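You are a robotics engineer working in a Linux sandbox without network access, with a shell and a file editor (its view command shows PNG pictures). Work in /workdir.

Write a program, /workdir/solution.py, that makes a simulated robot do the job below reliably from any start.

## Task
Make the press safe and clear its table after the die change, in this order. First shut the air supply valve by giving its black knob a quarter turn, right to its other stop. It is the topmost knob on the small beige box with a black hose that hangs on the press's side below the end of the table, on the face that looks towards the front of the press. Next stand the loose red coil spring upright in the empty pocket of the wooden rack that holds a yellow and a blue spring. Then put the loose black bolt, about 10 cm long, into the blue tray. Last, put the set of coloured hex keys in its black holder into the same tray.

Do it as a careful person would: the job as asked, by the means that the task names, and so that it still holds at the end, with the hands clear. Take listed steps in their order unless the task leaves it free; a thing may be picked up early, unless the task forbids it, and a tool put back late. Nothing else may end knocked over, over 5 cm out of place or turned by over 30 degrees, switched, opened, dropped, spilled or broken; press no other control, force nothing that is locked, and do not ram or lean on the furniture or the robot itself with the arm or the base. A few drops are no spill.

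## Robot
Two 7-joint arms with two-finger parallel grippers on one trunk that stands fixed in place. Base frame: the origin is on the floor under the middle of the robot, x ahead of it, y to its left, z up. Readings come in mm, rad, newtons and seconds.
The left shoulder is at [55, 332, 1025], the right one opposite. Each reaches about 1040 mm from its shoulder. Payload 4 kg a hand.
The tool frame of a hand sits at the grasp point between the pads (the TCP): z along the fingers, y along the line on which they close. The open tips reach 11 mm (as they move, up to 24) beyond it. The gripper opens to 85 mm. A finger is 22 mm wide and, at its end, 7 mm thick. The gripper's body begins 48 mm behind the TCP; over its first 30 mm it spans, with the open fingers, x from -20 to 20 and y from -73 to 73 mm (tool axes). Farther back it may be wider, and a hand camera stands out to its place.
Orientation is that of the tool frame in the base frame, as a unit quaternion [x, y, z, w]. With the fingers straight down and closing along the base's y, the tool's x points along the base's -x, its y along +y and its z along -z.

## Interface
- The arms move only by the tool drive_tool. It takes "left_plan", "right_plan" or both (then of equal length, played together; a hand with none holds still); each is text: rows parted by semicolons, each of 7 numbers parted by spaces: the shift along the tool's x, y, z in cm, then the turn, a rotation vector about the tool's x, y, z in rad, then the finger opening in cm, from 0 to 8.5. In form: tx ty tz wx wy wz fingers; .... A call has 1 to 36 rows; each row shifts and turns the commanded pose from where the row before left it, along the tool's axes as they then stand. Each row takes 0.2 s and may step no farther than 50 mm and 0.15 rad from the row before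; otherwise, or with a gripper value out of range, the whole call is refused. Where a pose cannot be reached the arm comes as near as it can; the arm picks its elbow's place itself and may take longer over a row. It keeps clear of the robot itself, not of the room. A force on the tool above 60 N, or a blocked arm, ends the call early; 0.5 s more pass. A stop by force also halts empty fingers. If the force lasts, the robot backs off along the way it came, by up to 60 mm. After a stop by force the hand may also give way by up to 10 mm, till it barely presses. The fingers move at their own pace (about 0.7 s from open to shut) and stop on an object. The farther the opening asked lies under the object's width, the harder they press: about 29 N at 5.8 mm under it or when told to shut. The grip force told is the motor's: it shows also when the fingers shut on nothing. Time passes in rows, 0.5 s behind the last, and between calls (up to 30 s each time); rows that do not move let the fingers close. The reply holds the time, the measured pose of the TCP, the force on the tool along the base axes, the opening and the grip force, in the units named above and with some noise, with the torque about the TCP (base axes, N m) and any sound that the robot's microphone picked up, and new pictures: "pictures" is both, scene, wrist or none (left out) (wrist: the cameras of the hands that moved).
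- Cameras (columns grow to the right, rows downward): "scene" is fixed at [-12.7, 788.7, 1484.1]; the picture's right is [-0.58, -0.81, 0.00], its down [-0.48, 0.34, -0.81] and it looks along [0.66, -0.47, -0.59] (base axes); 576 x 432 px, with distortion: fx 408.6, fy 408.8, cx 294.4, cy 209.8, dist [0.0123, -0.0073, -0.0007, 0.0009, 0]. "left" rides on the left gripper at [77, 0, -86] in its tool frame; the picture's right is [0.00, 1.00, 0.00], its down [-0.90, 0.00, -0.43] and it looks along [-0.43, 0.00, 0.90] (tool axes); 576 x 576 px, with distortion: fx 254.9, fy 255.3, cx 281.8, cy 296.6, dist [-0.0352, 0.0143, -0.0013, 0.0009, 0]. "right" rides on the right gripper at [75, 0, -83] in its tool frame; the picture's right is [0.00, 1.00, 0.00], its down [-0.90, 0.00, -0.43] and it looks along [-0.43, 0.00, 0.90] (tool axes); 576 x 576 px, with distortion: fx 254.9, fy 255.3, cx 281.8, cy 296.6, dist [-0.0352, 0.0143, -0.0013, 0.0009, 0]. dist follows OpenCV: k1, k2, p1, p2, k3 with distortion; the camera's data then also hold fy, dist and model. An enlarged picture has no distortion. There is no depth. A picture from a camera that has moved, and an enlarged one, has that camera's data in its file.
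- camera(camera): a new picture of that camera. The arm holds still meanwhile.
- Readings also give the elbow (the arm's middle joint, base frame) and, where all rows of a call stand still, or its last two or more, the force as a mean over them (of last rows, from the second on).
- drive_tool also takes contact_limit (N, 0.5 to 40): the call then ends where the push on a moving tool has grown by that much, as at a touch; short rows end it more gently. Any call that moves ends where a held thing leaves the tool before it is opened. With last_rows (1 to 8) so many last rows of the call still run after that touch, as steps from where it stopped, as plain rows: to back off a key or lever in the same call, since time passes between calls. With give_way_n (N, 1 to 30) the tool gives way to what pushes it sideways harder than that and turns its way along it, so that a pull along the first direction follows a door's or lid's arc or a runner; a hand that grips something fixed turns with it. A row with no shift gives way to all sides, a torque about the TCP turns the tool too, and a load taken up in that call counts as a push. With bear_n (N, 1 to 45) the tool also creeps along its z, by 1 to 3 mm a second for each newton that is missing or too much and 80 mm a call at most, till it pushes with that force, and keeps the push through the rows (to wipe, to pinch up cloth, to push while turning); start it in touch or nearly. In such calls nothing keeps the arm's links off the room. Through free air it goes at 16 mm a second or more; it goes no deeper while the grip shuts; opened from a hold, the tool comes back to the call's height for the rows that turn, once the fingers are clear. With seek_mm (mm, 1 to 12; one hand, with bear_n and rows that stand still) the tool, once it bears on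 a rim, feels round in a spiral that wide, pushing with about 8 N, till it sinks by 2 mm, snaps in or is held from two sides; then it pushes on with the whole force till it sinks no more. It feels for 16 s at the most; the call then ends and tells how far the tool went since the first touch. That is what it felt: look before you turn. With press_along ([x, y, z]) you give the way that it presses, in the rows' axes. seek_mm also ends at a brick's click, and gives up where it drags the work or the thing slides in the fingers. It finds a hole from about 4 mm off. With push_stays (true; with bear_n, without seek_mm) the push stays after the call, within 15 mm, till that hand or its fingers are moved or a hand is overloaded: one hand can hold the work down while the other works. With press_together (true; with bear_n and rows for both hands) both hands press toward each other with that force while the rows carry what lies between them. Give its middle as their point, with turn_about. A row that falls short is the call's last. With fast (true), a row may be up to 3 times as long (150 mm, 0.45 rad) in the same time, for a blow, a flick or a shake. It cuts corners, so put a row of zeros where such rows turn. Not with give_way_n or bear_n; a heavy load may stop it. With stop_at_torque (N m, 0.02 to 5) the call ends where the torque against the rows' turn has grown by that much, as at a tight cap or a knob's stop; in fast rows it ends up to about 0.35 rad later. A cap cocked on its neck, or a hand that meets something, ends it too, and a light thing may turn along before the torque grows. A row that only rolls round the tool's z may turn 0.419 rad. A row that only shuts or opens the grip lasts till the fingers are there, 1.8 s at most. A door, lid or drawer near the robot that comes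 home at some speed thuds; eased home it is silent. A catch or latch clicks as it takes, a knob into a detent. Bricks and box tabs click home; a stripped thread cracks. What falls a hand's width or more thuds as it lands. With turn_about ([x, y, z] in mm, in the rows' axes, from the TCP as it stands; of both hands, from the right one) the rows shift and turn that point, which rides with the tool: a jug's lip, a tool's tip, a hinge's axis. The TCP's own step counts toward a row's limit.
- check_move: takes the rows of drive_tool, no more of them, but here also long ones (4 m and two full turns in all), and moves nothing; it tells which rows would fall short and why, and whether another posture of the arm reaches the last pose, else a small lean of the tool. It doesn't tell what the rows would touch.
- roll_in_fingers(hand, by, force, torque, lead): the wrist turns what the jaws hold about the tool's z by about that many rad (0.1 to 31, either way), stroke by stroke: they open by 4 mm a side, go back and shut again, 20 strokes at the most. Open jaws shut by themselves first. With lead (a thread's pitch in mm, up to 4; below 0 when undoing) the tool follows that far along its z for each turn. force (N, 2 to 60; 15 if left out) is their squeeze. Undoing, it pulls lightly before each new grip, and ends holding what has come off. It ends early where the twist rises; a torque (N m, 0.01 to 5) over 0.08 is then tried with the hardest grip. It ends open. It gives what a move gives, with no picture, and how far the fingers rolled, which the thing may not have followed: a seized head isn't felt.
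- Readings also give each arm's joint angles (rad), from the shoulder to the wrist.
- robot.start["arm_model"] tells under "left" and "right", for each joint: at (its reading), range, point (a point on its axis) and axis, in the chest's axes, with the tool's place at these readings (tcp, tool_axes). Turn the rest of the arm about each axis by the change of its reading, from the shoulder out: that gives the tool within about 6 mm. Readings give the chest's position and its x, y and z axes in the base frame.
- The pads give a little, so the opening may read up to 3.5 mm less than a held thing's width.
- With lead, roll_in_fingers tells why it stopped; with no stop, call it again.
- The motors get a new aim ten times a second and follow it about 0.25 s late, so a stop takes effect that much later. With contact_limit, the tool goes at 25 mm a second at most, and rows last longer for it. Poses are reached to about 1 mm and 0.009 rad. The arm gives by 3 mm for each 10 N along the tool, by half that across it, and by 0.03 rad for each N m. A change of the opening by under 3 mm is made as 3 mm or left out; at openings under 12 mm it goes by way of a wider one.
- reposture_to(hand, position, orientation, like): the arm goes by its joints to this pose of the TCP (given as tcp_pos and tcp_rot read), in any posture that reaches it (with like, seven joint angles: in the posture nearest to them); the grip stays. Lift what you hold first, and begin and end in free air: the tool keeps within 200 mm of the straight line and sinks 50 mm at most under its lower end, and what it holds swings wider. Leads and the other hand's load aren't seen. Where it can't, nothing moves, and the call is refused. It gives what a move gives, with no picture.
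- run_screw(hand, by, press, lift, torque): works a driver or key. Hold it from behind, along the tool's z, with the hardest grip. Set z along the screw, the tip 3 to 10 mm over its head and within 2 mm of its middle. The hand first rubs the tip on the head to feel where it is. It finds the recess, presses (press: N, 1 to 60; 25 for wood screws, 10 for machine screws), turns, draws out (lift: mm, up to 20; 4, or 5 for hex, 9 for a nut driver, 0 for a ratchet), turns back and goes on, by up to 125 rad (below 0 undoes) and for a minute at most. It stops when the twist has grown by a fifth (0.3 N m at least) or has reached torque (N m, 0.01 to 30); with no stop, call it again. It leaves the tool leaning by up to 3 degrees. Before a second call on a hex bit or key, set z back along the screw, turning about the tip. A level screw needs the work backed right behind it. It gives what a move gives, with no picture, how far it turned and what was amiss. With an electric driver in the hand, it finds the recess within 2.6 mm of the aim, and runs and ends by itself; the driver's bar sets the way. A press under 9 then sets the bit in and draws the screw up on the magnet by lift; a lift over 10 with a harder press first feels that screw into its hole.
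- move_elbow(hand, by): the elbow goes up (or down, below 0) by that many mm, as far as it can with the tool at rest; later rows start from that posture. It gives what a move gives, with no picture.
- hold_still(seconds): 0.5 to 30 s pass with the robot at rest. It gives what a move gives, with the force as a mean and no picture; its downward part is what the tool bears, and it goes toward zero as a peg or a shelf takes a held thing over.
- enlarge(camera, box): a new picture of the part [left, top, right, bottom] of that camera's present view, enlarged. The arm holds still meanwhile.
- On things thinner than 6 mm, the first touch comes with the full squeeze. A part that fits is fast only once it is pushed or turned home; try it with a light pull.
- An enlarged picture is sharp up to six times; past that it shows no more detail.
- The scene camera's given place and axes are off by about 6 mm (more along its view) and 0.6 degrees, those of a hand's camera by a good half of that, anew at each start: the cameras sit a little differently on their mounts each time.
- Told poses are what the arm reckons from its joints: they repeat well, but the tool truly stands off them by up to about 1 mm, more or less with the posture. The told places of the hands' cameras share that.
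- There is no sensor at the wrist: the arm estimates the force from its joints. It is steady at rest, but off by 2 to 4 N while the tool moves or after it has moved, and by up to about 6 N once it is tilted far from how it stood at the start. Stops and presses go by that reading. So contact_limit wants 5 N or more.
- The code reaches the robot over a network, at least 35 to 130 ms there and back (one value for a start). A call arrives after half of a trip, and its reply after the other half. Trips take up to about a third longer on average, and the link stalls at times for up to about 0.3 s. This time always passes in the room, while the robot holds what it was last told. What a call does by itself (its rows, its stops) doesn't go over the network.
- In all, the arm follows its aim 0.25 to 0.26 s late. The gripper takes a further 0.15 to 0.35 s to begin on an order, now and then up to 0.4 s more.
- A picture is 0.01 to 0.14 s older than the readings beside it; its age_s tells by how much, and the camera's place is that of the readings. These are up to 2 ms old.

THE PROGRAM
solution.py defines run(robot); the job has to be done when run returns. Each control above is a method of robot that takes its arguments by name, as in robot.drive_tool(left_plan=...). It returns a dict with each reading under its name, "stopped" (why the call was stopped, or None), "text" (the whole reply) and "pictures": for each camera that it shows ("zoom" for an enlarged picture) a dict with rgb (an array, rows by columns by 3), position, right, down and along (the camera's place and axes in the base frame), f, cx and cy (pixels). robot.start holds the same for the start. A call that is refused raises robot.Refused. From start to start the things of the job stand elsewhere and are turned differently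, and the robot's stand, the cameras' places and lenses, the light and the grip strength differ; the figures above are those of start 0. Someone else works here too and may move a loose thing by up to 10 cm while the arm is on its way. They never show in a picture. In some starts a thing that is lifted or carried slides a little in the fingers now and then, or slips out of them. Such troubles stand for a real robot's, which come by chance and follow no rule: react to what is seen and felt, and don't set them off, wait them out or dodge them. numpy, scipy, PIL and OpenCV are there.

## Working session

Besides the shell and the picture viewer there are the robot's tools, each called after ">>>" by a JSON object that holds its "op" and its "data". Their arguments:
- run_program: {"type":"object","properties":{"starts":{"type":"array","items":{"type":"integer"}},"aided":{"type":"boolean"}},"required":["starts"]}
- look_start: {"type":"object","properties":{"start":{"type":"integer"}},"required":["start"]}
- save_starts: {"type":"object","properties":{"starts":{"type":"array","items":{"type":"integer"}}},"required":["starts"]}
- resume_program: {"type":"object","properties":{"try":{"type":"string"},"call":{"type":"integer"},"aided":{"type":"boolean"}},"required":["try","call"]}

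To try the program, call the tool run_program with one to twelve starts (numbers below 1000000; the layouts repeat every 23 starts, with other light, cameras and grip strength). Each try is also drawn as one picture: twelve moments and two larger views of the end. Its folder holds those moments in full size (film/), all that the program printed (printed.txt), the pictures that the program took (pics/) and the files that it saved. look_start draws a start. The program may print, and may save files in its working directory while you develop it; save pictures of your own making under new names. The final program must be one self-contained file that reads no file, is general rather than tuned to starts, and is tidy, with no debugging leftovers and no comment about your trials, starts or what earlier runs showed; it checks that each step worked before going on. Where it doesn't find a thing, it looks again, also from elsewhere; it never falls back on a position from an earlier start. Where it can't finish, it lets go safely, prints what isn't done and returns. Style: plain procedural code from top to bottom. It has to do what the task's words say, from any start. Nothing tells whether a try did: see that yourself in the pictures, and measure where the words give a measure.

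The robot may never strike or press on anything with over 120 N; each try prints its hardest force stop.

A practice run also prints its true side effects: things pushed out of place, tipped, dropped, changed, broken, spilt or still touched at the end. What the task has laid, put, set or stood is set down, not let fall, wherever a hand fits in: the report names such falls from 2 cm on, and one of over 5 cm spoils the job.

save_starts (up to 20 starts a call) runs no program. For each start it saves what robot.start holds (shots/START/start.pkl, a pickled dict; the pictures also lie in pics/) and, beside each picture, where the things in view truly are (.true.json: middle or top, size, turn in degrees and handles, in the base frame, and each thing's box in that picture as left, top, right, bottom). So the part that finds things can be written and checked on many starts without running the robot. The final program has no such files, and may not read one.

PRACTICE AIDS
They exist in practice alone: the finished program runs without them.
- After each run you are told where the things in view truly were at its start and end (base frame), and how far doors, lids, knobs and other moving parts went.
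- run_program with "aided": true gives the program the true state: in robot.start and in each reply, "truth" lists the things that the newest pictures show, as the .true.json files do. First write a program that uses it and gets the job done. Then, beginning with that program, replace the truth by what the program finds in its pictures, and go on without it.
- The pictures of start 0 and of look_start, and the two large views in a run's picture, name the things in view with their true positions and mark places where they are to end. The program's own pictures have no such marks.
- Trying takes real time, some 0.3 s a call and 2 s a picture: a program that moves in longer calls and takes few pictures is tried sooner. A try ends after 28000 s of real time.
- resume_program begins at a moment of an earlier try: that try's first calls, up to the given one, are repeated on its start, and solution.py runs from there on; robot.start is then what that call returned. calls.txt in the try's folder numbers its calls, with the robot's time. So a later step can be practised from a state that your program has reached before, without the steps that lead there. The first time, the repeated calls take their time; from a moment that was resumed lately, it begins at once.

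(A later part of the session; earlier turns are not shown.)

>>> {"op": "run_program", "data": {"starts": [1,2,3,4,5,6,7,8,9,10,11,12], "aided": true}}

```text
start 1: the program ran to its end; ended at 73 s after 45 calls; force stops 0; side effects: none; picture: runs/009_start1/film.png
truly, at the start (base frame, mm): air supply valve middle [626.0, -36.0, 533.0], turned to 45.0 degrees (shut -45.0, open 45.0); die spring middle [885.0, -282.0, 945.0], turned 160.0 degrees; free spring pocket top [765.0, -360.0, 911.0], turned 90.0 degrees; short slot bolt middle [693.0, -98.0, 950.0], turned 54.0 degrees; parts tray middle [983.0, 76.0, 937.0], turned -79.0 degrees; hex key set middle [950.0, -166.0, 914.0], turned -72.0 degrees
truly, at the end (base frame, mm): air supply valve middle [626.0, -36.0, 533.0], turned to 45.0 degrees (shut -45.0, open 45.0); die spring middle [891.0, -291.0, 945.0], turned 165.0 degrees; short slot bolt middle [693.0, -99.0, 950.0], turned 54.0 degrees; parts tray middle [983.0, 76.0, 937.0], turned -79.0 degrees; hex key set middle [950.0, -166.0, 914.0], turned -72.0 degrees; small step block middle [1056.0, -140.0, 917.0], turned -155.0 degrees
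truly, parts that move: air supply valve turns from -45 (shut) to 45 (open) degrees: 45 at the start, 45 to 45 on the way, 45 at the end
] w68.3 g0.0 F[-0.8, 0.4, 0.0]  
  [10] 20.2 drive r [ 251.8 -226.4  976. ] w36.5 g24.4 F[-1.3, 0.7, -0.2]  
     truth spring shut [885.0, -282.0, 945.0] 161.0 0 {'foot_top_z': [900.0, 990.0]} 
  [12] 22.0 drive r [ 251.6 -226.6 1076. ] w7.6 g1.8 F[-0.3, -0.2, 1.5] stopped in row 6 (right hand): the held thing left the tool; the commanded pose is now the measured one 
     truth spring lifted [891.0, -291.0, 945.0] 165.0 0 {'foot_top_z': [900.0, 990.0]} 
  [14] 24.3 drive r [ 129.3 -310.5 1107.2] w0.0 g20.4 F[-0.8, 0.9, -0.6]  
     truth spring over [891.0, -291.0, 945.0] 165.0 0 {'foot_top_z': [900.0, 990.0]} 
  [17] 29.5 drive r [ 130.8 -310.   996.1] w0.0 g20.7 F[-1.0, 0.1, 0.6]  
  [18] 31.5 drive r [ 129.6 -310.5  982.7] w0.0 g20.7 F[-0.5, 0.6, -0.3]  
   sunk [-0.49 -0.5  -5.44]
  [19] 33.1 drive r [ 129.6 -310.4  982.9] w54.8 g0.1 F[-0.6, 0.5, -0.2]  
  [20] 34.5 drive r [  92.1 -309.5 1069.8] w54.8 g0.0 F[-0.3, 0.1, 0.5]  
     truth spring left [891.0, -291.0, 945.0] 165.0 0 {'foot_top_z': [900.0, 990.0]} 
bolt left 4.866726517165133
  [25] 46.1 drive l [-270.9  173.3 1166.3] w56.4 g0.1 F[-1.2, -0.3, -2.2]  
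     truth bolt hover [693.0, -98.0, 950.0] 54.0 0 {'foot_top_z': [900.0, 1000.0]} 
  [30] 55.9 drive l [  41.7  -31.  1039.8] w56.4 g0.0 F[1.0, 0.7, -3.1]  
     truth bolt near [693.0, -98.0, 950.0] 54.0 0 {'foot_top_z': [900.0, 1000.0]} 
  [32] 58.8 drive l [ 59.3 -43.  989.3] w56.4 g0.0 F[0.9, 0.0, -1.0]  
  [33] 60.1 drive l [ 59.6 -42.4 989.6] w15.9 g24.9 F[0.8, -1.8, -1.9]  
     truth bolt shut [693.0, -98.0, 950.0] 54.0 0 {'foot_top_z': [900.0, 1000.0]} 
  [35] 61.5 drive l [  59.   -42.7 1072.3] w0.0 g19.0 F[1.2, -1.5, -4.1] stopped in row 5 (left hand): the held thing left the tool; the commanded pose is now the measured one 
     truth bolt lifted [693.0, -99.0, 950.0] 54.0 0 {'foot_top_z': [900.0, 1000.0]} 
  [37] 64.2 drive l [ 284.6  139.7 1088.7] w0.0 g19.0 F[1.5, -1.4, -2.8]  
     truth bolt over [693.0, -99.0, 950.0] 54.0 0 {'foot_top_z': [900.0, 1000.0]} 
   MOVED spring 144 bolt over
  [40] 68.6 drive l [ 284.   139.6 1000.6] w0.0 g19.2 F[2.5, -0.6, -2.4]  
  [41] 70.6 drive l [284.6 139.2 988.8] w0.0 g19.4 F[1.2, -0.6, -2.0]  
   sunk [ 0.47 -0.33 -4.3 ]
  [42] 71.8 drive l [284.9 138.9 988.9] w32.1 g0.2 F[0.5, 0.6, -2.3]  
  [43] 73.2 drive l [ 249.5  145.1 1075.8] w32.1 g0.0 F[1.9, -0.4, -3.8]  
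     truth bolt left [693.0, -99.0, 950.0] 54.0 0 {'foot_top_z': [900.0, 1000.0]} 
   MOVED bolt 294 bolt left
NO PLAN keys

start 2: the program ran to its end; ended at 69 s after 47 calls; force stops 0; side effects: none; picture: runs/009_start2/film.png
truly, at the start (base frame, mm): air supply valve middle [626.0, -87.0, 533.0], turned to 45.0 degrees (shut -45.0, open 45.0); die spring middle [736.0, -232.0, 945.0], turned -11.0 degrees; free spring pocket top [765.0, -410.0, 911.0], turned 90.0 degrees; short slot bolt middle [771.0, -46.0, 950.0], turned -179.0 degrees; parts tray middle [946.0, -2.0, 937.0], turned 17.0 degrees; hex key set middle [990.0, -369.0, 914.0], turned -72.0 degrees
truly, at the end (base frame, mm): air supply valve middle [626.0, -87.0, 533.0], turned to 45.0 degrees (shut -45.0, open 45.0); die spring middle [765.0, -408.0, 957.0], turned -27.0 degrees; free spring pocket top [765.0, -410.0, 911.0], turned 90.0 degrees; short slot bolt middle [907.0, 48.0, 954.0], turned -163.0 degrees; parts tray middle [946.0, -2.0, 937.0], turned 17.0 degrees; hex key set middle [990.0, -369.0, 914.0], turned -72.0 degrees; small step block middle [1056.0, -190.0, 917.0], turned -155.0 degrees
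truly, parts that move: air supply valve turns from -45 (shut) to 45 (open) degrees: 45 at the start, 45 to 45 on the way, 45 at the end
0, 945.0] -11.0 0 {'foot_top_z': [900.0, 990.0]} 
  [9] 14.9 drive r [ 104.4 -132.9  979.4] w68.5 g0.1 F[-0.5, -0.9, 0.2]  
  [10] 16.3 drive r [ 104.5 -133.2  980.3] w35.8 g37.0 F[0.5, -0.6, 0.0]  
     truth spring shut [736.0, -231.0, 945.0] -13.0 0 {'foot_top_z': [900.0, 990.0]} 
  [12] 17.7 drive r [ 103.8 -133.1 1049.2] w35.8 g37.6 F[-1.5, -0.7, -4.6]  
     truth spring lifted [735.0, -231.0, 1014.0] -13.0 0 {'foot_top_z': [969.0, 1059.0]} 
  [14] 19.8 drive r [ 132.8 -309.1 1050.3] w35.8 g37.7 F[-1.3, -1.3, -0.6]  
     truth spring over [765.0, -408.0, 1015.0] -27.0 0 {'foot_top_z': [970.0, 1060.0]} 
  [17] 22.6 drive r [ 132.7 -309.2  998.4] w35.8 g37.5 F[0.6, 1.2, -0.9]  
  [18] 24.5 drive r [ 133.7 -309.4  992.2] w35.8 g37.9 F[-1.3, 0.0, 0.2] stopped in row 7 (right hand): the force on the tool changed by as much as was asked; the commanded pose now lies on the row's line, as far along as the tool got 
   sunk [0.63 0.12 1.58]
  [19] 25.7 drive r [ 133.8 -309.4  992.4] w55.7 g0.1 F[-1.0, 0.3, 1.0]  
  [20] 27.1 drive r [ 109.1 -306.9 1077.5] w55.7 g0.0 F[0.1, -1.9, 1.4]  
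     truth spring left [765.0, -408.0, 957.0] -27.0 0 {'foot_top_z': [912.0, 1002.0]} 
bolt left 4.618933115592527
  [27] 39.5 drive l [-260.5  188.  1166.2] w56.3 g0.1 F[1.4, -0.5, 0.5]  
     truth bolt hover [771.0, -46.0, 950.0] -179.0 0 {'foot_top_z': [900.0, 1000.0]} 
  [32] 49.2 drive l [ 118.    68.6 1040.5] w56.3 g0.1 F[1.5, 1.3, 1.1]  
     truth bolt near [771.0, -46.0, 950.0] -179.0 0 {'foot_top_z': [900.0, 1000.0]} 
  [34] 52.0 drive l [137.4  58.  988.6] w56.3 g0.0 F[0.9, 1.5, 0.5]  
  [35] 53.8 drive l [136.3  58.4 988.6] w16.0 g37.8 F[-1.3, 1.6, 0.9]  
     truth bolt shut [771.0, -47.0, 950.0] -179.0 0 {'foot_top_z': [900.0, 1000.0]} 
  [37] 55.7 drive l [ 137.3   58.5 1090.2] w16.0 g37.8 F[0.4, 0.2, -3.0]  
     truth bolt lifted [772.0, -46.0, 1051.0] -179.0 0 {'foot_top_z': [1001.0, 1101.0]} 
  [39] 57.6 drive l [ 269.2  149.7 1088.1] w16.0 g38.1 F[0.4, 1.0, -1.9]  
     truth bolt over [905.0, 48.0, 1049.0] -163.0 0 {'foot_top_z': [999.0, 1099.0]} 
  [42] 61.9 drive l [ 270.2  150.8 1001.1] w16.0 g37.6 F[0.9, 0.6, -0.8]  
  [43] 63.8 drive l [270.4 149.9 992.4] w16.0 g37.9 F[0.9, -0.9, 3.8]  
   sunk [ 0.17 -0.51 -0.7 ]
  [44] 66.4 drive l [270.5 150.  992.7] w32.3 g0.2 F[0.5, 0.3, 0.9]  
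  [45] 68.5 drive l [ 236.4  158.4 1072.3] w32.3 g0.0 F[0.9, 0.3, 1.0]  
     truth bolt left [907.0, 48.0, 954.0] -163.0 0 {'foot_top_z': [904.0, 1004.0]} 
NO PLAN keys

start 3: the program ran to its end; ended at 64 s after 44 calls; force stops 0; side effects: tbolt was dropped, not set down; short slot bolt was let fall 6 cm into its place; picture: runs/009_start3/film.png
truly, at the start (base frame, mm): air supply valve middle [576.0, -87.0, 533.0], turned to 45.0 degrees (shut -45.0, open 45.0); die spring middle [695.0, -492.0, 945.0], turned 69.0 degrees; free spring pocket top [715.0, -410.0, 911.0], turned 90.0 degrees; short slot bolt middle [676.0, -144.0, 950.0], turned 140.0 degrees; parts tray middle [908.0, 12.0, 937.0], turned 4.0 degrees; hex key set middle [896.0, -225.0, 914.0], turned 148.0 degrees
truly, at the end (base frame, mm): air supply valve middle [576.0, -87.0, 533.0], turned to 45.0 degrees (shut -45.0, open 45.0); short slot bolt middle [674.0, -138.0, 950.0], turned 143.0 degrees; parts tray middle [908.0, 12.0, 937.0], turned 4.0 degrees; hex key set middle [896.0, -225.0, 914.0], turned 148.0 degrees; small step block middle [1006.0, -190.0, 917.0], turned -155.0 degrees
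truly, parts that move: air supply valve turns from -45 (shut) to 45 (open) degrees: 45 at the start, 45 to 45 on the way, 45 at the end
  
  [9] 15.1 drive r [ 112.8 -390.7  979.1] w38.5 g35.9 F[-1.4, -0.3, 1.4]  
     truth spring shut [695.0, -493.0, 945.0] 68.0 0 {'foot_top_z': [900.0, 990.0]} 
  [11] 16.5 drive r [ 112.8 -391.5 1049.9] w38.5 g35.2 F[0.2, 0.1, -3.2]  
     truth spring lifted [695.0, -494.0, 1016.0] 68.0 0 {'foot_top_z': [970.0, 1061.0]} 
  [13] 17.7 drive r [ 132.8 -310.2 1049.1] w38.5 g35.8 F[-2.7, 0.0, -0.3]  
     truth spring over [715.0, -412.0, 1015.0] 74.0 0 {'foot_top_z': [970.0, 1060.0]} 
  [16] 20.4 drive r [ 133.7 -308.8  997.9] w38.5 g35.5 F[-1.0, -1.5, -0.2]  
  [17] 22.6 drive r [ 133.6 -309.1  991.1] w38.2 g35.5 F[-0.4, -1.1, 0.4] stopped in row 7 (right hand): the force on the tool changed by as much as was asked; the commanded pose now lies on the row's line, as far along as the tool got 
   sunk [0.53 0.42 0.48]
  [18] 23.8 drive r [ 133.7 -309.1  991.2] w54.7 g0.0 F[-0.4, -0.9, 1.8]  
  [19] 25.3 drive r [ 109.5 -307.8 1077.5] w54.7 g0.0 F[-2.2, 0.9, 0.4]  
     truth spring left [716.0, -411.0, 957.0] 74.0 0 {'foot_top_z': [912.0, 1002.0]} 
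bolt left 4.806815254325339
  [24] 36.8 drive l [-204.9  162.5 1166. ] w56.5 g0.0 F[1.2, -0.9, 2.3]  
     truth bolt hover [676.0, -144.0, 950.0] 140.0 0 {'foot_top_z': [900.0, 1000.0]} 
  [29] 46.1 drive l [  78.8  -26.9 1041.9] w56.5 g0.0 F[0.2, 1.6, 0.3]  
     truth bolt near [676.0, -144.0, 950.0] 140.0 0 {'foot_top_z': [900.0, 1000.0]} 
  [31] 48.9 drive l [ 93.  -38.3 989.7] w56.5 g0.1 F[0.0, -0.4, 0.9]  
  [32] 50.5 drive l [ 93.2 -38.2 990.4] w15.8 g36.0 F[3.1, 2.6, 0.7]  
     truth bolt shut [676.0, -144.0, 950.0] 140.0 0 {'foot_top_z': [900.0, 1000.0]} 
  [34] 52.2 drive l [  93.3  -39.1 1089.9] w0.0 g29.6 F[1.0, 1.1, -0.4] stopped in row 5 (left hand): the held thing left the tool; the commanded pose is now the measured one 
     truth bolt lifted [674.0, -138.0, 950.0] 143.0 0 {'foot_top_z': [900.0, 1000.0]} 
  [36] 54.8 drive l [ 294.4  170.9 1090. ] w0.0 g29.1 F[0.6, -0.9, 0.1]  
     truth bolt over [674.0, -138.0, 950.0] 143.0 0 {'foot_top_z': [900.0, 1000.0]} 
  [39] 59.0 drive l [ 296.5  171.4 1000.8] w0.0 g28.9 F[0.9, 0.0, 2.9]  
  [40] 61.0 drive l [295.4 171.  989. ] w0.0 g28.3 F[-1.1, 1.2, 2.4]  
   sunk [ 0.16 -0.04 -4.86]
  [41] 62.3 drive l [295.4 171.5 990. ] w32.0 g0.1 F[0.9, 0.9, 0.9]  
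  [42] 63.7 drive l [ 264.5  173.6 1077.8] w32.0 g0.1 F[0.2, 0.3, 2.9]  
     truth bolt left [674.0, -138.0, 950.0] 143.0 0 {'foot_top_z': [900.0, 1000.0]} 
   MOVED bolt 293 bolt left
NO PLAN keys

start 4: the program ran to its end; ended at 56 s after 41 calls; force stops 0; side effects: none; picture: runs/009_start4/film.png
truly, at the start (base frame, mm): air supply valve middle [626.0, -36.0, 533.0], turned to 45.0 degrees (shut -45.0, open 45.0); die spring middle [721.0, -188.0, 945.0], turned 91.0 degrees; free spring pocket top [765.0, -360.0, 911.0], turned 90.0 degrees; short slot bolt middle [717.0, -56.0, 950.0], turned 50.0 degrees; parts tray middle [914.0, 38.0, 937.0], turned 109.0 degrees; hex key set middle [848.0, -220.0, 914.0], turned 142.0 degrees
truly, at the end (base frame, mm): air supply valve middle [626.0, -36.0, 533.0], turned to 45.0 degrees (shut -45.0, open 45.0); die spring middle [765.0, -361.0, 957.0], turned 80.0 degrees; free spring pocket top [765.0, -360.0, 911.0], turned 90.0 degrees; short slot bolt middle [865.0, -5.0, 954.0], turned 29.0 degrees; parts tray middle [914.0, 38.0, 937.0], turned 109.0 degrees; hex key set middle [848.0, -220.0, 914.0], turned 142.0 degrees; small step block middle [1056.0, -140.0, 917.0], turned -155.0 degrees; die spring middle [823.0, -360.0, 957.0], turned 90.0 degrees; die spring middle [881.0, -360.0, 957.0], turned 90.0 degrees; spring rack middle [823.0, -360.0, 922.0], turned -180.0 degrees
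truly, parts that move: air supply valve turns from -45 (shut) to 45 (open) degrees: 45 at the start, 45 to 45 on the way, 45 at the end
 [721.0, -188.0, 945.0] 91.0 0 {'foot_top_z': [900.0, 990.0]} 
  [6] 12.3 drive r [  75.8 -141.8 1033.5] w68.5 g0.1 F[-1.4, -0.4, -0.6]  
     truth spring near [721.0, -188.0, 945.0] 91.0 0 {'foot_top_z': [900.0, 990.0]} 
  [8] 15.3 drive r [  88.9 -139.1  979.3] w68.5 g0.0 F[-1.5, 1.6, 0.9]  
  [9] 17.2 drive r [  88.7 -138.7  979.6] w38.5 g41.0 F[-1.6, 0.9, 0.4]  
     truth spring shut [721.0, -188.0, 945.0] 91.0 0 {'foot_top_z': [900.0, 990.0]} 
  [11] 18.8 drive r [  89.7 -139.  1049.9] w38.5 g40.9 F[-0.8, 0.6, -1.3]  
     truth spring lifted [722.0, -188.0, 1015.0] 91.0 0 {'foot_top_z': [970.0, 1060.0]} 
  [13] 20.8 drive r [ 132.2 -310.7 1048.9] w38.5 g41.0 F[-2.2, 1.9, -0.7]  
     truth spring over [764.0, -361.0, 1014.0] 80.0 0 {'foot_top_z': [969.0, 1060.0]} 
  [16] 23.7 drive r [ 133.4 -309.9  998.7] w38.5 g41.4 F[-2.2, 1.0, 0.3]  
  [17] 25.7 drive r [ 132.7 -310.7  991.5] w38.5 g41.5 F[-0.9, 1.3, 6.0]  
   sunk [-0.35 -0.7   0.88]
  [18] 27.8 drive r [ 132.6 -310.7  991.5] w54.8 g0.0 F[0.0, 1.6, 1.0]  
  [19] 29.2 drive r [ 109.7 -310.  1071.8] w54.8 g0.0 F[0.5, 0.9, 0.2]  
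     truth spring left [765.0, -361.0, 957.0] 80.0 0 {'foot_top_z': [912.0, 1002.0]} 
bolt right 4.708589668594809
  [22] 31.9 drive r [ 109.9 -309.8 1071.8] w54.8 g0.0 F[-0.1, 1.0, 0.5]  
     truth bolt hover [717.0, -56.0, 950.0] 50.0 0 {'foot_top_z': [900.0, 1000.0]} 
  [26] 35.3 drive r [  62.8  -16.2 1039.6] w54.8 g0.0 F[-1.0, 3.1, 0.2]  
     truth bolt near [717.0, -56.0, 950.0] 50.0 0 {'foot_top_z': [900.0, 1000.0]} 
  [28] 38.2 drive r [ 82.2  -8.9 989.2] w54.8 g0.1 F[-1.4, 2.4, 1.6]  
  [29] 39.7 drive r [ 82.   -8.9 989.5] w15.9 g42.2 F[-1.4, 2.4, 1.2]  
     truth bolt shut [717.0, -56.0, 950.0] 50.0 0 {'foot_top_z': [900.0, 1000.0]} 
  [31] 41.4 drive r [  81.9   -8.9 1089.1] w15.9 g42.0 F[-1.5, 1.7, -4.3]  
     truth bolt lifted [717.0, -57.0, 1049.0] 50.0 1 {'foot_top_z': [999.0, 1099.0]} 
  [33] 44.3 drive r [ 229.1   44.7 1090.9] w15.9 g42.0 F[0.3, 0.9, -2.8]  
     truth bolt over [864.0, -6.0, 1051.0] 29.0 0 {'foot_top_z': [1001.0, 1102.0]} 
  [36] 48.7 drive r [ 230.1   46.1 1000.6] w15.9 g41.7 F[-0.8, 1.8, -1.9]  
  [37] 50.7 drive r [230.   45.8 993.1] w15.9 g41.7 F[-1.2, 1.3, 4.5]  
   sunk [ 0.42 -0.13 -0.  ]
  [38] 54.0 drive r [230.   45.8 992.2] w32.6 g0.0 F[0.1, 1.1, 1.2]  
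  [39] 55.4 drive r [ 195.1   46.5 1070.9] w32.6 g0.0 F[-1.1, 2.0, -0.5]  
     truth bolt left [865.0, -5.0, 954.0] 29.0 0 {'foot_top_z': [904.0, 1004.0]} 
NO PLAN keys

start 5: the program ran to its end; ended at 68 s after 44 calls; force stops 0; side effects: none; picture: runs/009_start5/film.png
truly, at the start (base frame, mm): air supply valve middle [504.0, 311.0, 533.0], turned to 45.0 degrees (shut -45.0, open 45.0); die spring middle [746.0, 210.0, 945.0], turned -7.0 degrees; free spring pocket top [831.0, 180.0, 911.0], turned 135.0 degrees; short slot bolt middle [672.0, 394.0, 950.0], turned 60.0 degrees; parts tray middle [780.0, 680.0, 937.0], turned -48.0 degrees; hex key set middle [943.0, 400.0, 914.0], turned 102.0 degrees
truly, at the end (base frame, mm): air supply valve middle [504.0, 311.0, 533.0], turned to 45.0 degrees (shut -45.0, open 45.0); die spring middle [832.0, 180.0, 957.0], turned -16.0 degrees; free spring pocket top [831.0, 180.0, 911.0], turned 135.0 degrees; short slot bolt middle [752.0, 622.0, 954.0], turned 51.0 degrees; parts tray middle [780.0, 680.0, 937.0], turned -48.0 degrees; hex key set middle [943.0, 400.0, 914.0], turned 102.0 degrees; small step block middle [881.0, 542.0, 917.0], turned -110.0 degrees; rear heel block middle [1057.0, 492.0, 909.0], turned -135.0 degrees; rear die strap middle [1103.0, 538.0, 928.0], turned -135.0 degrees; clamp nut middle [1114.0, 549.0, 946.0], turned -135.0 degrees; die spring middle [913.0, 262.0, 957.0], turned 135.0 degrees; die spring middle [872.0, 221.0, 957.0], turned 135.0 degrees
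truly, parts that move: air supply valve turns from -45 (shut) to 45 (open) degrees: 45 at the start, 45 to 45 on the way, 45 at the end
[746.0, 210.0, 945.0] -7.0 0 {'foot_top_z': [900.0, 990.0]} 
  [8] 13.3 drive r [  90.2 -228.7  975.8] w68.4 g0.0 F[2.3, 2.8, 0.6]  
  [9] 15.2 drive r [  90.1 -228.4  976.8] w38.9 g40.6 F[1.9, 3.3, 0.0]  
     truth spring shut [747.0, 210.0, 945.0] -8.0 0 {'foot_top_z': [900.0, 990.0]} 
  [11] 16.9 drive r [  90.9 -228.6 1044.9] w38.9 g40.2 F[1.2, 3.1, -3.0]  
     truth spring lifted [747.0, 210.0, 1014.0] -8.0 0 {'foot_top_z': [969.0, 1059.0]} 
  [13] 18.4 drive r [ 130.2 -307.7 1046.7] w38.9 g40.1 F[2.1, 2.1, -2.1]  
     truth spring over [832.0, 181.0, 1015.0] -16.0 1 {'foot_top_z': [970.0, 1060.0]} 
  [16] 21.3 drive r [ 129.1 -310.   995.5] w38.9 g40.2 F[2.3, 2.0, -0.9]  
  [17] 23.3 drive r [ 129.5 -308.7  988.5] w38.9 g40.9 F[2.6, 1.9, 4.3]  
   sunk [ 0.15 -0.28  1.13]
  [18] 25.4 drive r [ 129.5 -308.7  988.4] w55.2 g0.0 F[2.9, 2.4, 1.0]  
  [19] 27.0 drive r [  89.2 -300.4 1061.3] w55.2 g0.0 F[2.7, 2.9, 1.4]  
     truth spring left [832.0, 180.0, 957.0] -16.0 0 {'foot_top_z': [912.0, 1002.0]} 
bolt left 4.5819326960476525
  [24] 38.4 drive l [ -33.5  182.  1166.1] w56.4 g0.0 F[2.7, -0.9, -0.8]  
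     truth bolt hover [672.0, 394.0, 950.0] 60.0 0 {'foot_top_z': [900.0, 1000.0]} 
  [29] 49.4 drive l [ 160.1  -34.4 1044.3] w56.4 g0.1 F[1.6, -0.8, 1.4]  
     truth bolt near [672.0, 394.0, 950.0] 60.0 0 {'foot_top_z': [900.0, 1000.0]} 
  [31] 52.4 drive l [172.6 -42.2 990.8] w56.4 g0.2 F[2.0, -1.4, 0.6]  
  [32] 53.8 drive l [172.5 -42.3 990.8] w15.6 g41.4 F[1.6, -0.9, -0.2]  
     truth bolt shut [672.0, 394.0, 950.0] 60.0 0 {'foot_top_z': [900.0, 1000.0]} 
  [34] 56.0 drive l [ 172.   -42.9 1090.9] w15.6 g40.7 F[3.4, -0.2, -1.4]  
     truth bolt lifted [672.0, 394.0, 1050.0] 59.0 0 {'foot_top_z': [1000.0, 1100.0]} 
  [36] 58.5 drive l [ 390.4   62.7 1090.4] w15.6 g41.2 F[2.7, -1.6, -4.0]  
     truth bolt over [752.0, 622.0, 1050.0] 51.0 0 {'foot_top_z': [1000.0, 1100.0]} 
  [39] 63.1 drive l [ 390.    63.4 1003.4] w15.6 g40.7 F[2.6, -1.5, -4.0]  
  [40] 65.2 drive l [390.5  63.  994.9] w15.6 g40.9 F[1.9, -1.1, -1.3] stopped in row 7 (left hand): the force on the tool changed by as much as was asked; the commanded pose now lies on the row's line, as far along as the tool got 
   sunk [ 0.36  0.11 -0.25]
  [41] 66.5 drive l [390.6  62.9 995.1] w31.9 g0.1 F[2.0, -1.0, -0.2]  
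  [42] 67.9 drive l [ 373.    80.  1081.5] w31.9 g0.2 F[3.9, -0.7, -0.6]  
     truth bolt left [752.0, 622.0, 954.0] 51.0 0 {'foot_top_z': [904.0, 1004.0]} 
NO PLAN keys

start 6: the program ran to its end; ended at 62 s after 42 calls; force stops 0; side effects: none; picture: runs/009_start6/film.png
truly, at the start (base frame, mm): air supply valve middle [626.0, -87.0, 533.0], turned to 45.0 degrees (shut -45.0, open 45.0); die spring middle [904.0, -312.0, 945.0], turned -83.0 degrees; free spring pocket top [765.0, -410.0, 911.0], turned 90.0 degrees; short slot bolt middle [760.0, 74.0, 950.0], turned 1.0 degrees; parts tray middle [1007.0, -14.0, 937.0], turned -62.0 degrees; hex key set middle [985.0, -222.0, 914.0], turned -94.0 degrees
truly, at the end (base frame, mm): air supply valve middle [626.0, -87.0, 533.0], turned to 45.0 degrees (shut -45.0, open 45.0); die spring middle [767.0, -411.0, 957.0], turned -72.0 degrees; free spring pocket top [765.0, -410.0, 911.0], turned 90.0 degrees; short slot bolt middle [943.0, -22.0, 954.0], turned -3.0 degrees; parts tray middle [1007.0, -14.0, 937.0], turned -62.0 degrees; hex key set middle [985.0, -222.0, 914.0], turned -94.0 degrees; small step block middle [1056.0, -190.0, 917.0], turned -155.0 degrees; die spring middle [823.0, -410.0, 957.0], turned 90.0 degrees; spring rack middle [823.0, -410.0, 922.0], turned 180.0 degrees; rear heel block middle [1145.0, -350.0, 909.0], turned 180.0 degrees
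truly, parts that move: air supply valve turns from -45 (shut) to 45 (open) degrees: 45 at the start, 45 to 45 on the way, 45 at the end
] w36.0 g43.9 F[-1.5, 0.8, 0.9]  
     truth spring shut [904.0, -312.0, 945.0] -82.0 0 {'foot_top_z': [900.0, 990.0]} 
  [11] 20.6 drive r [ 270.9 -209.8 1109.8] w36.0 g43.7 F[-1.5, 0.7, -2.8]  
     truth spring lifted [906.0, -312.0, 1072.0] -81.0 2 {'foot_top_z': [1026.0, 1118.0]} 
  [13] 23.4 drive r [ 132.7 -308.8 1106.1] w36.0 g43.5 F[-1.8, 0.2, -1.1]  
     truth spring over [768.0, -410.0, 1069.0] -73.0 2 {'foot_top_z': [1023.0, 1115.0]} 
  [16] 29.4 drive r [ 130.5 -310.9  998.9] w36.0 g43.8 F[-0.4, 0.6, -2.4]  
  [17] 31.3 drive r [ 130.9 -309.2  994.7] w36.0 g43.6 F[-1.1, -0.2, 0.8] stopped in row 6 (right hand): the force on the tool changed by as much as was asked; the commanded pose now lies on the row's line, as far along as the tool got 
   sunk [-0.59  0.18  5.19]
  [18] 33.3 drive r [ 131. -309.  994.] w55.7 g0.0 F[-0.9, -0.3, -0.6]  
  [19] 34.7 drive r [ 100.3 -307.5 1073.4] w55.7 g0.0 F[-0.4, -0.2, -1.2]  
     truth spring left [767.0, -411.0, 957.0] -72.0 0 {'foot_top_z': [912.0, 1002.0]} 
bolt right 5.376613038460538
  [22] 36.5 drive r [ 100.3 -307.5 1073.4] w55.7 g0.0 F[-0.5, -0.5, -0.3]  
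     truth bolt hover [760.0, 74.0, 950.0] 1.0 0 {'foot_top_z': [900.0, 1000.0]} 
  [27] 41.7 drive r [ 102.5  154.5 1036.8] w55.7 g0.0 F[-1.1, 2.2, -1.6]  
     truth bolt near [760.0, 74.0, 950.0] 1.0 0 {'foot_top_z': [900.0, 1000.0]} 
  [29] 44.8 drive r [124.7 169.4 986.7] w55.7 g0.2 F[-1.2, 0.2, 0.6]  
  [30] 46.4 drive r [124.6 169.2 986.6] w16.0 g44.1 F[-1.0, -0.3, 0.9]  
     truth bolt shut [760.0, 74.0, 950.0] 0.0 0 {'foot_top_z': [900.0, 1000.0]} 
  [32] 48.4 drive r [ 124.8  168.6 1087.4] w16.0 g44.0 F[-1.1, 2.0, -4.9]  
     truth bolt lifted [760.0, 73.0, 1051.0] 0.0 0 {'foot_top_z': [1001.0, 1101.0]} 
  [34] 50.6 drive r [ 307.3   74.6 1086.8] w16.0 g44.3 F[-1.7, 1.5, -4.7]  
     truth bolt over [943.0, -21.0, 1050.0] -3.0 0 {'foot_top_z': [1000.0, 1100.0]} 
  [37] 55.8 drive r [ 306.8   74.6 1002. ] w16.0 g44.1 F[-1.8, 0.4, -3.5]  
  [38] 58.4 drive r [307.3  74.  990.6] w16.0 g43.9 F[-0.9, 1.6, -1.0] stopped in row 8 (right hand): the force on the tool changed by as much as was asked; the commanded pose now lies on the row's line, as far along as the tool got 
   sunk [ 0.26 -0.07 -0.79]
  [39] 60.4 drive r [307.4  73.7 989.5] w32.0 g0.1 F[-1.7, 1.5, -1.5]  
  [40] 61.9 drive r [ 270.4   54.2 1071.5] w32.0 g0.2 F[-1.0, 1.4, -0.6]  
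     truth bolt left [943.0, -22.0, 954.0] -3.0 0 {'foot_top_z': [904.0, 1004.0]} 
NO PLAN keys

start 7: the program crashed; ended at 72 s after 52 calls; force stops 0; side effects: hex key set is still touched; picture: runs/009_start7/film.png
truly, at the start (base frame, mm): air supply valve middle [504.0, 311.0, 533.0], turned to 45.0 degrees (shut -45.0, open 45.0); die spring middle [795.0, 403.0, 945.0], turned 36.0 degrees; free spring pocket top [831.0, 180.0, 911.0], turned 135.0 degrees; short slot bolt middle [580.0, 371.0, 950.0], turned 124.0 degrees; parts tray middle [765.0, 701.0, 937.0], turned 66.0 degrees; hex key set middle [762.0, 288.0, 914.0], turned 63.0 degrees
truly, at the end (base frame, mm): air supply valve middle [504.0, 311.0, 533.0], turned to 45.0 degrees (shut -45.0, open 45.0); die spring middle [831.0, 180.0, 957.0], turned 38.0 degrees; free spring pocket top [831.0, 180.0, 911.0], turned 135.0 degrees; short slot bolt middle [810.0, 654.0, 954.0], turned 157.0 degrees; parts tray middle [765.0, 701.0, 937.0], turned 66.0 degrees; hex key set middle [762.0, 287.0, 914.0], turned 53.0 degrees; spring rack middle [872.0, 221.0, 922.0], turned -135.0 degrees; die spring middle [872.0, 221.0, 957.0], turned 135.0 degrees; die spring middle [913.0, 262.0, 957.0], turned 135.0 degrees; small step block middle [881.0, 541.0, 917.0], turned -110.0 degrees; rear heel block middle [1057.0, 491.0, 909.0], turned -135.0 degrees; rear die strap middle [1103.0, 537.0, 928.0], turned -135.0 degrees; clamp nut middle [1114.0, 549.0, 946.0], turned -135.0 degrees
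truly, parts that move: air supply valve turns from -45 (shut) to 45 (open) degrees: 45 at the start, 45 to 45 on the way, 45 at the end
: [900.0, 1000.0]} 
  [28] 40.0 drive l [  77.6   17.5 1042.8] w54.8 g0.1 F[-1.0, -0.4, 2.5]  
     truth bolt near [580.0, 371.0, 950.0] 124.0 0 {'foot_top_z': [900.0, 1000.0]} 
  [30] 42.9 drive l [ 90.8   8.1 990.9] w54.8 g0.0 F[0.1, -0.7, 1.9]  
  [31] 44.7 drive l [ 90.8   8.1 991. ] w15.8 g27.6 F[0.4, -1.1, 1.8]  
     truth bolt shut [580.0, 372.0, 950.0] 125.0 0 {'foot_top_z': [900.0, 1000.0]} 
  [33] 46.4 drive l [  90.7    7.6 1090.7] w15.8 g27.5 F[-0.3, -0.4, -2.8]  
     truth bolt lifted [580.0, 371.0, 1050.0] 125.0 0 {'foot_top_z': [1000.0, 1100.0]} 
  [35] 49.7 drive l [ 452.6   41.5 1090.5] w15.8 g27.9 F[-0.9, -1.0, -2.7]  
     truth bolt over [811.0, 655.0, 1049.0] 156.0 0 {'foot_top_z': [999.0, 1100.0]} 
  [38] 54.0 drive l [ 451.2   40.8 1002.8] w15.8 g27.8 F[-0.3, -1.0, -2.2]  
  [39] 56.4 drive l [451.6  40.5 995. ] w15.8 g28.6 F[-0.6, -0.8, 0.2] stopped in row 7 (left hand): the force on the tool changed by as much as was asked; the commanded pose now lies on the row's line, as far along as the tool got 
   sunk [ 0.42 -1.13  0.45]
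  [40] 57.6 drive l [451.6  40.5 995.3] w32.3 g0.1 F[-0.7, -0.8, 1.6]  
  [41] 59.0 drive l [ 425.    46.2 1079.5] w32.3 g0.0 F[-0.3, 0.0, -0.1]  
     truth bolt left [810.0, 654.0, 954.0] 157.0 0 {'foot_top_z': [904.0, 1004.0]} 
keys left 5.238754077385278
  [44] 61.8 drive l [ 425.4   46.1 1079.9] w85.1 g0.0 F[-0.8, -0.6, 0.5]  
     truth keys hover [762.0, 288.0, 914.0] 63.0 0 {'foot_top_z': [900.0, 928.0]} 
  [48] 66.5 drive l [ 150.1 -186.3  983.1] w85.1 g0.1 F[-0.1, -0.6, 1.0]  
     truth keys near [762.0, 288.0, 914.0] 63.0 0 {'foot_top_z': [900.0, 928.0]} 
  [50] 69.4 drive l [ 161.6 -185.9  929.3] w85.1 g0.1 F[-0.4, -1.7, 1.9]  
  [51] 71.5 drive l [ 161.2 -186.3  930.5] w36.0 g27.5 F[-0.6, -1.2, 4.1]  
     truth keys shut [762.0, 287.0, 914.0] 53.0 0 {'foot_top_z': [900.0, 928.0]} 
Traceback (most recent call last):
  File "solution.py", line 728, in run
    transfer('keys',lambda:plan_move('keys',*tray_goals('keys',th),th,10))
    ~~~~~~~~^^^^^^^^^^^^^^^^^^^^^^^^^^^^^^^^^^^^^^^^^^^^^^^^^^^^^^^^^^^^^^
  File "solution.py", line 712, in transfer
    drive(hand,way[1:2],step=20); refresh(hand,name+' lifted')
               ~~~^^^^^
TypeError: 'NoneType' object is not subscriptable

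start 8: the program ran to its end; ended at 69 s after 44 calls; force stops 0; side effects: none; picture: runs/009_start8/film.png
truly, at the start (base frame, mm): air supply valve middle [626.0, -37.0, 533.0], turned to 45.0 degrees (shut -45.0, open 45.0); die spring middle [790.0, -248.0, 945.0], turned -91.0 degrees; free spring pocket top [765.0, -360.0, 911.0], turned 90.0 degrees; short slot bolt middle [734.0, -12.0, 950.0], turned 54.0 degrees; parts tray middle [1015.0, 49.0, 937.0], turned 103.0 degrees; hex key set middle [965.0, -285.0, 914.0], turned -104.0 degrees
truly, at the end (base frame, mm): air supply valve middle [626.0, -37.0, 533.0], turned to 45.0 degrees (shut -45.0, open 45.0); die spring middle [765.0, -360.0, 957.0], turned -100.0 degrees; free spring pocket top [765.0, -360.0, 911.0], turned 90.0 degrees; short slot bolt middle [953.0, 58.0, 954.0], turned 73.0 degrees; parts tray middle [1015.0, 49.0, 937.0], turned 103.0 degrees; hex key set middle [965.0, -285.0, 914.0], turned -104.0 degrees; small step block middle [1056.0, -140.0, 917.0], turned -155.0 degrees; die spring middle [881.0, -360.0, 957.0], turned 90.0 degrees; die spring middle [823.0, -360.0, 957.0], turned 90.0 degrees
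truly, parts that move: air supply valve turns from -45 (shut) to 45 (open) degrees: 45 at the start, 45 to 45 on the way, 45 at the end
.4 g36.4 F[0.0, -0.1, 1.7]  
     truth spring shut [790.0, -248.0, 945.0] -91.0 0 {'foot_top_z': [900.0, 990.0]} 
  [11] 18.2 drive r [ 158.2 -198.5 1049.3] w38.4 g36.7 F[-1.5, 0.1, -1.7]  
     truth spring lifted [789.0, -247.0, 1015.0] -91.0 1 {'foot_top_z': [970.0, 1060.0]} 
  [13] 19.7 drive r [ 132.7 -310.  1050. ] w38.4 g36.0 F[-0.2, -0.1, -0.8]  
     truth spring over [765.0, -360.0, 1016.0] -100.0 0 {'foot_top_z': [970.0, 1061.0]} 
  [16] 22.6 drive r [ 133.7 -310.4  998.7] w38.4 g36.6 F[-0.4, -0.1, -0.2]  
  [17] 24.7 drive r [ 133.3 -310.4  992.1] w38.4 g36.8 F[-0.6, 0.4, 2.8] stopped in row 7 (right hand): the force on the tool changed by as much as was asked; the commanded pose now lies on the row's line, as far along as the tool got 
   sunk [ 0.25 -0.4   1.48]
  [18] 25.9 drive r [ 133.3 -310.4  992.1] w54.7 g0.0 F[-0.5, 0.3, 2.6]  
  [19] 27.4 drive r [ 109.4 -310.  1077.5] w54.7 g0.0 F[-0.1, -0.4, 0.4]  
     truth spring left [765.0, -360.0, 957.0] -100.0 0 {'foot_top_z': [912.0, 1002.0]} 
bolt left 5.445092655130469
  [24] 38.4 drive l [-262.9  146.  1199.9] w56.4 g0.1 F[0.9, -0.8, -0.1]  
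     truth bolt hover [734.0, -12.0, 950.0] 54.0 0 {'foot_top_z': [900.0, 1000.0]} 
  [29] 48.8 drive l [  75.8   53.2 1036.9] w56.4 g0.0 F[-1.3, -2.0, 0.9]  
     truth bolt near [734.0, -12.0, 950.0] 54.0 0 {'foot_top_z': [900.0, 1000.0]} 
  [31] 51.7 drive l [ 97.5  43.1 987. ] w56.4 g0.0 F[-1.1, -1.6, 2.2]  
  [32] 53.3 drive l [ 97.3  43.  987.3] w15.6 g37.1 F[-3.1, -0.8, 2.3]  
     truth bolt shut [734.0, -12.0, 950.0] 54.0 0 {'foot_top_z': [900.0, 1000.0]} 
  [34] 55.3 drive l [  98.1   42.4 1087.1] w15.6 g37.0 F[-1.4, -0.6, -2.7]  
     truth bolt lifted [735.0, -13.0, 1050.0] 55.0 1 {'foot_top_z': [1000.0, 1100.0]} 
  [36] 58.4 drive l [ 313.6  110.1 1089.2] w15.6 g36.5 F[-1.4, -1.3, -2.5]  
     truth bolt over [951.0, 58.0, 1052.0] 73.0 0 {'foot_top_z': [1002.0, 1102.0]} 
  [39] 63.6 drive l [315.5 111.2 999.1] w15.6 g37.1 F[-2.2, -1.8, -3.7]  
  [40] 65.9 drive l [314.4 109.4 991.2] w15.6 g36.7 F[-0.8, -1.2, 0.8] stopped in row 7 (left hand): the force on the tool changed by as much as was asked; the commanded pose now lies on the row's line, as far along as the tool got 
   sunk [ 0.13 -0.77 -0.19]
  [41] 67.8 drive l [314.8 109.8 990.6] w31.9 g0.1 F[-0.9, -0.1, 2.5]  
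  [42] 69.2 drive l [ 272.8  114.7 1071.8] w31.9 g0.0 F[-1.8, -2.9, 0.2]  
     truth bolt left [953.0, 58.0, 954.0] 73.0 0 {'foot_top_z': [904.0, 1004.0]} 
NO PLAN keys

start 9: the program ran to its end; ended at 53 s after 42 calls; force stops 0; side effects: none; picture: runs/009_start9/film.png
truly, at the start (base frame, mm): air supply valve middle [576.0, -137.0, 533.0], turned to 45.0 degrees (shut -45.0, open 45.0); die spring middle [656.0, -294.0, 945.0], turned -2.0 degrees; free spring pocket top [714.0, -460.0, 911.0], turned 90.0 degrees; short slot bolt middle [674.0, 5.0, 950.0], turned -65.0 degrees; parts tray middle [943.0, -48.0, 937.0], turned -40.0 degrees; hex key set middle [818.0, -297.0, 914.0], turned 19.0 degrees
truly, at the end (base frame, mm): air supply valve middle [576.0, -137.0, 533.0], turned to 45.0 degrees (shut -45.0, open 45.0); die spring middle [713.0, -459.0, 957.0], turned -20.0 degrees; free spring pocket top [714.0, -460.0, 911.0], turned 90.0 degrees; short slot bolt middle [886.0, -79.0, 954.0], turned -50.0 degrees; parts tray middle [943.0, -48.0, 937.0], turned -40.0 degrees; hex key set middle [818.0, -297.0, 914.0], turned 19.0 degrees; small step block middle [1006.0, -240.0, 917.0], turned -155.0 degrees; die spring middle [830.0, -460.0, 957.0], turned 90.0 degrees; die spring middle [772.0, -460.0, 957.0], turned 90.0 degrees; spring rack middle [772.0, -460.0, 922.0], turned 180.0 degrees; rear heel block middle [1095.0, -400.0, 909.0], turned 180.0 degrees
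truly, parts that move: air supply valve turns from -45 (shut) to 45 (open) degrees: 45 at the start, 45 to 45 on the way, 45 at the end
45.3  978.6] w38.3 g40.8 F[-0.8, 0.8, 0.9]  
     truth spring shut [656.0, -294.0, 945.0] -2.0 0 {'foot_top_z': [900.0, 990.0]} 
  [11] 17.4 drive r [  75.4 -145.2 1049.3] w38.3 g41.2 F[-1.6, 2.0, -3.5]  
     truth spring lifted [656.0, -294.0, 1016.0] -1.0 0 {'foot_top_z': [971.0, 1061.0]} 
  [13] 19.2 drive r [ 133.1 -309.4 1049.5] w38.3 g41.0 F[-1.8, 1.9, -1.5]  
     truth spring over [713.0, -460.0, 1015.0] -20.0 0 {'foot_top_z': [970.0, 1060.0]} 
  [16] 22.0 drive r [ 133.8 -308.3  999.4] w38.3 g41.5 F[-0.7, 2.2, -1.0]  
  [17] 24.4 drive r [ 132.9 -308.7  990.9] w38.3 g41.0 F[-1.4, 2.1, 0.0] stopped in row 7 (right hand): the force on the tool changed by as much as was asked; the commanded pose now lies on the row's line, as far along as the tool got 
   sunk [-0.23  0.34  0.28]
  [18] 25.8 drive r [ 132.9 -308.7  990.9] w54.8 g0.0 F[-1.2, 2.2, 0.0]  
  [19] 27.1 drive r [ 109.2 -305.  1077.6] w54.8 g0.1 F[-0.7, 2.4, -1.1]  
     truth spring left [713.0, -459.0, 957.0] -20.0 0 {'foot_top_z': [912.0, 1002.0]} 
bolt right 4.680580035373766
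  [22] 29.7 drive r [ 109.2 -305.  1077.2] w54.8 g0.1 F[-0.6, 2.6, -0.6]  
     truth bolt hover [674.0, 5.0, 950.0] -65.0 0 {'foot_top_z': [900.0, 1000.0]} 
  [27] 34.3 drive r [  71.3  143.2 1039.6] w54.8 g0.0 F[0.4, 0.9, 0.2]  
     truth bolt near [674.0, 5.0, 950.0] -65.0 0 {'foot_top_z': [900.0, 1000.0]} 
  [29] 37.3 drive r [ 90.6 151.  989.2] w54.8 g0.1 F[-2.0, 0.3, 1.2]  
  [30] 39.0 drive r [ 90.8 150.8 989.6] w15.9 g42.0 F[-1.7, -0.4, 1.9]  
     truth bolt shut [674.0, 5.0, 950.0] -65.0 0 {'foot_top_z': [900.0, 1000.0]} 
  [32] 40.7 drive r [  90.5  151.4 1088.5] w15.9 g42.2 F[0.7, 1.5, -3.6]  
     truth bolt lifted [674.0, 5.0, 1048.0] -66.0 0 {'foot_top_z': [998.0, 1099.0]} 
  [34] 43.2 drive r [ 304.6   66.6 1089.8] w15.9 g41.6 F[-2.3, 1.5, -3.8]  
     truth bolt over [886.0, -78.0, 1050.0] -50.0 0 {'foot_top_z': [1000.0, 1100.0]} 
  [37] 47.6 drive r [302.6  65.4 999.9] w15.9 g42.3 F[-1.0, 0.7, -3.1]  
  [38] 49.8 drive r [304.2  65.7 993.5] w15.9 g41.6 F[-0.7, 1.8, -1.2] stopped in row 6 (right hand): the force on the tool changed by as much as was asked; the commanded pose now lies on the row's line, as far along as the tool got 
   sunk [0.53 0.09 0.4 ]
  [39] 51.1 drive r [303.6  65.5 992.5] w32.1 g0.0 F[-1.0, 0.9, 0.3]  
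  [40] 52.5 drive r [ 277.5   43.1 1077.5] w32.4 g0.0 F[-1.0, 1.5, -0.2]  
     truth bolt left [886.0, -79.0, 954.0] -50.0 0 {'foot_top_z': [904.0, 1004.0]} 
NO PLAN keys

start 10: the program ran to its end; ended at 90 s after 63 calls; force stops 0; side effects: none; picture: runs/009_start10/film.png
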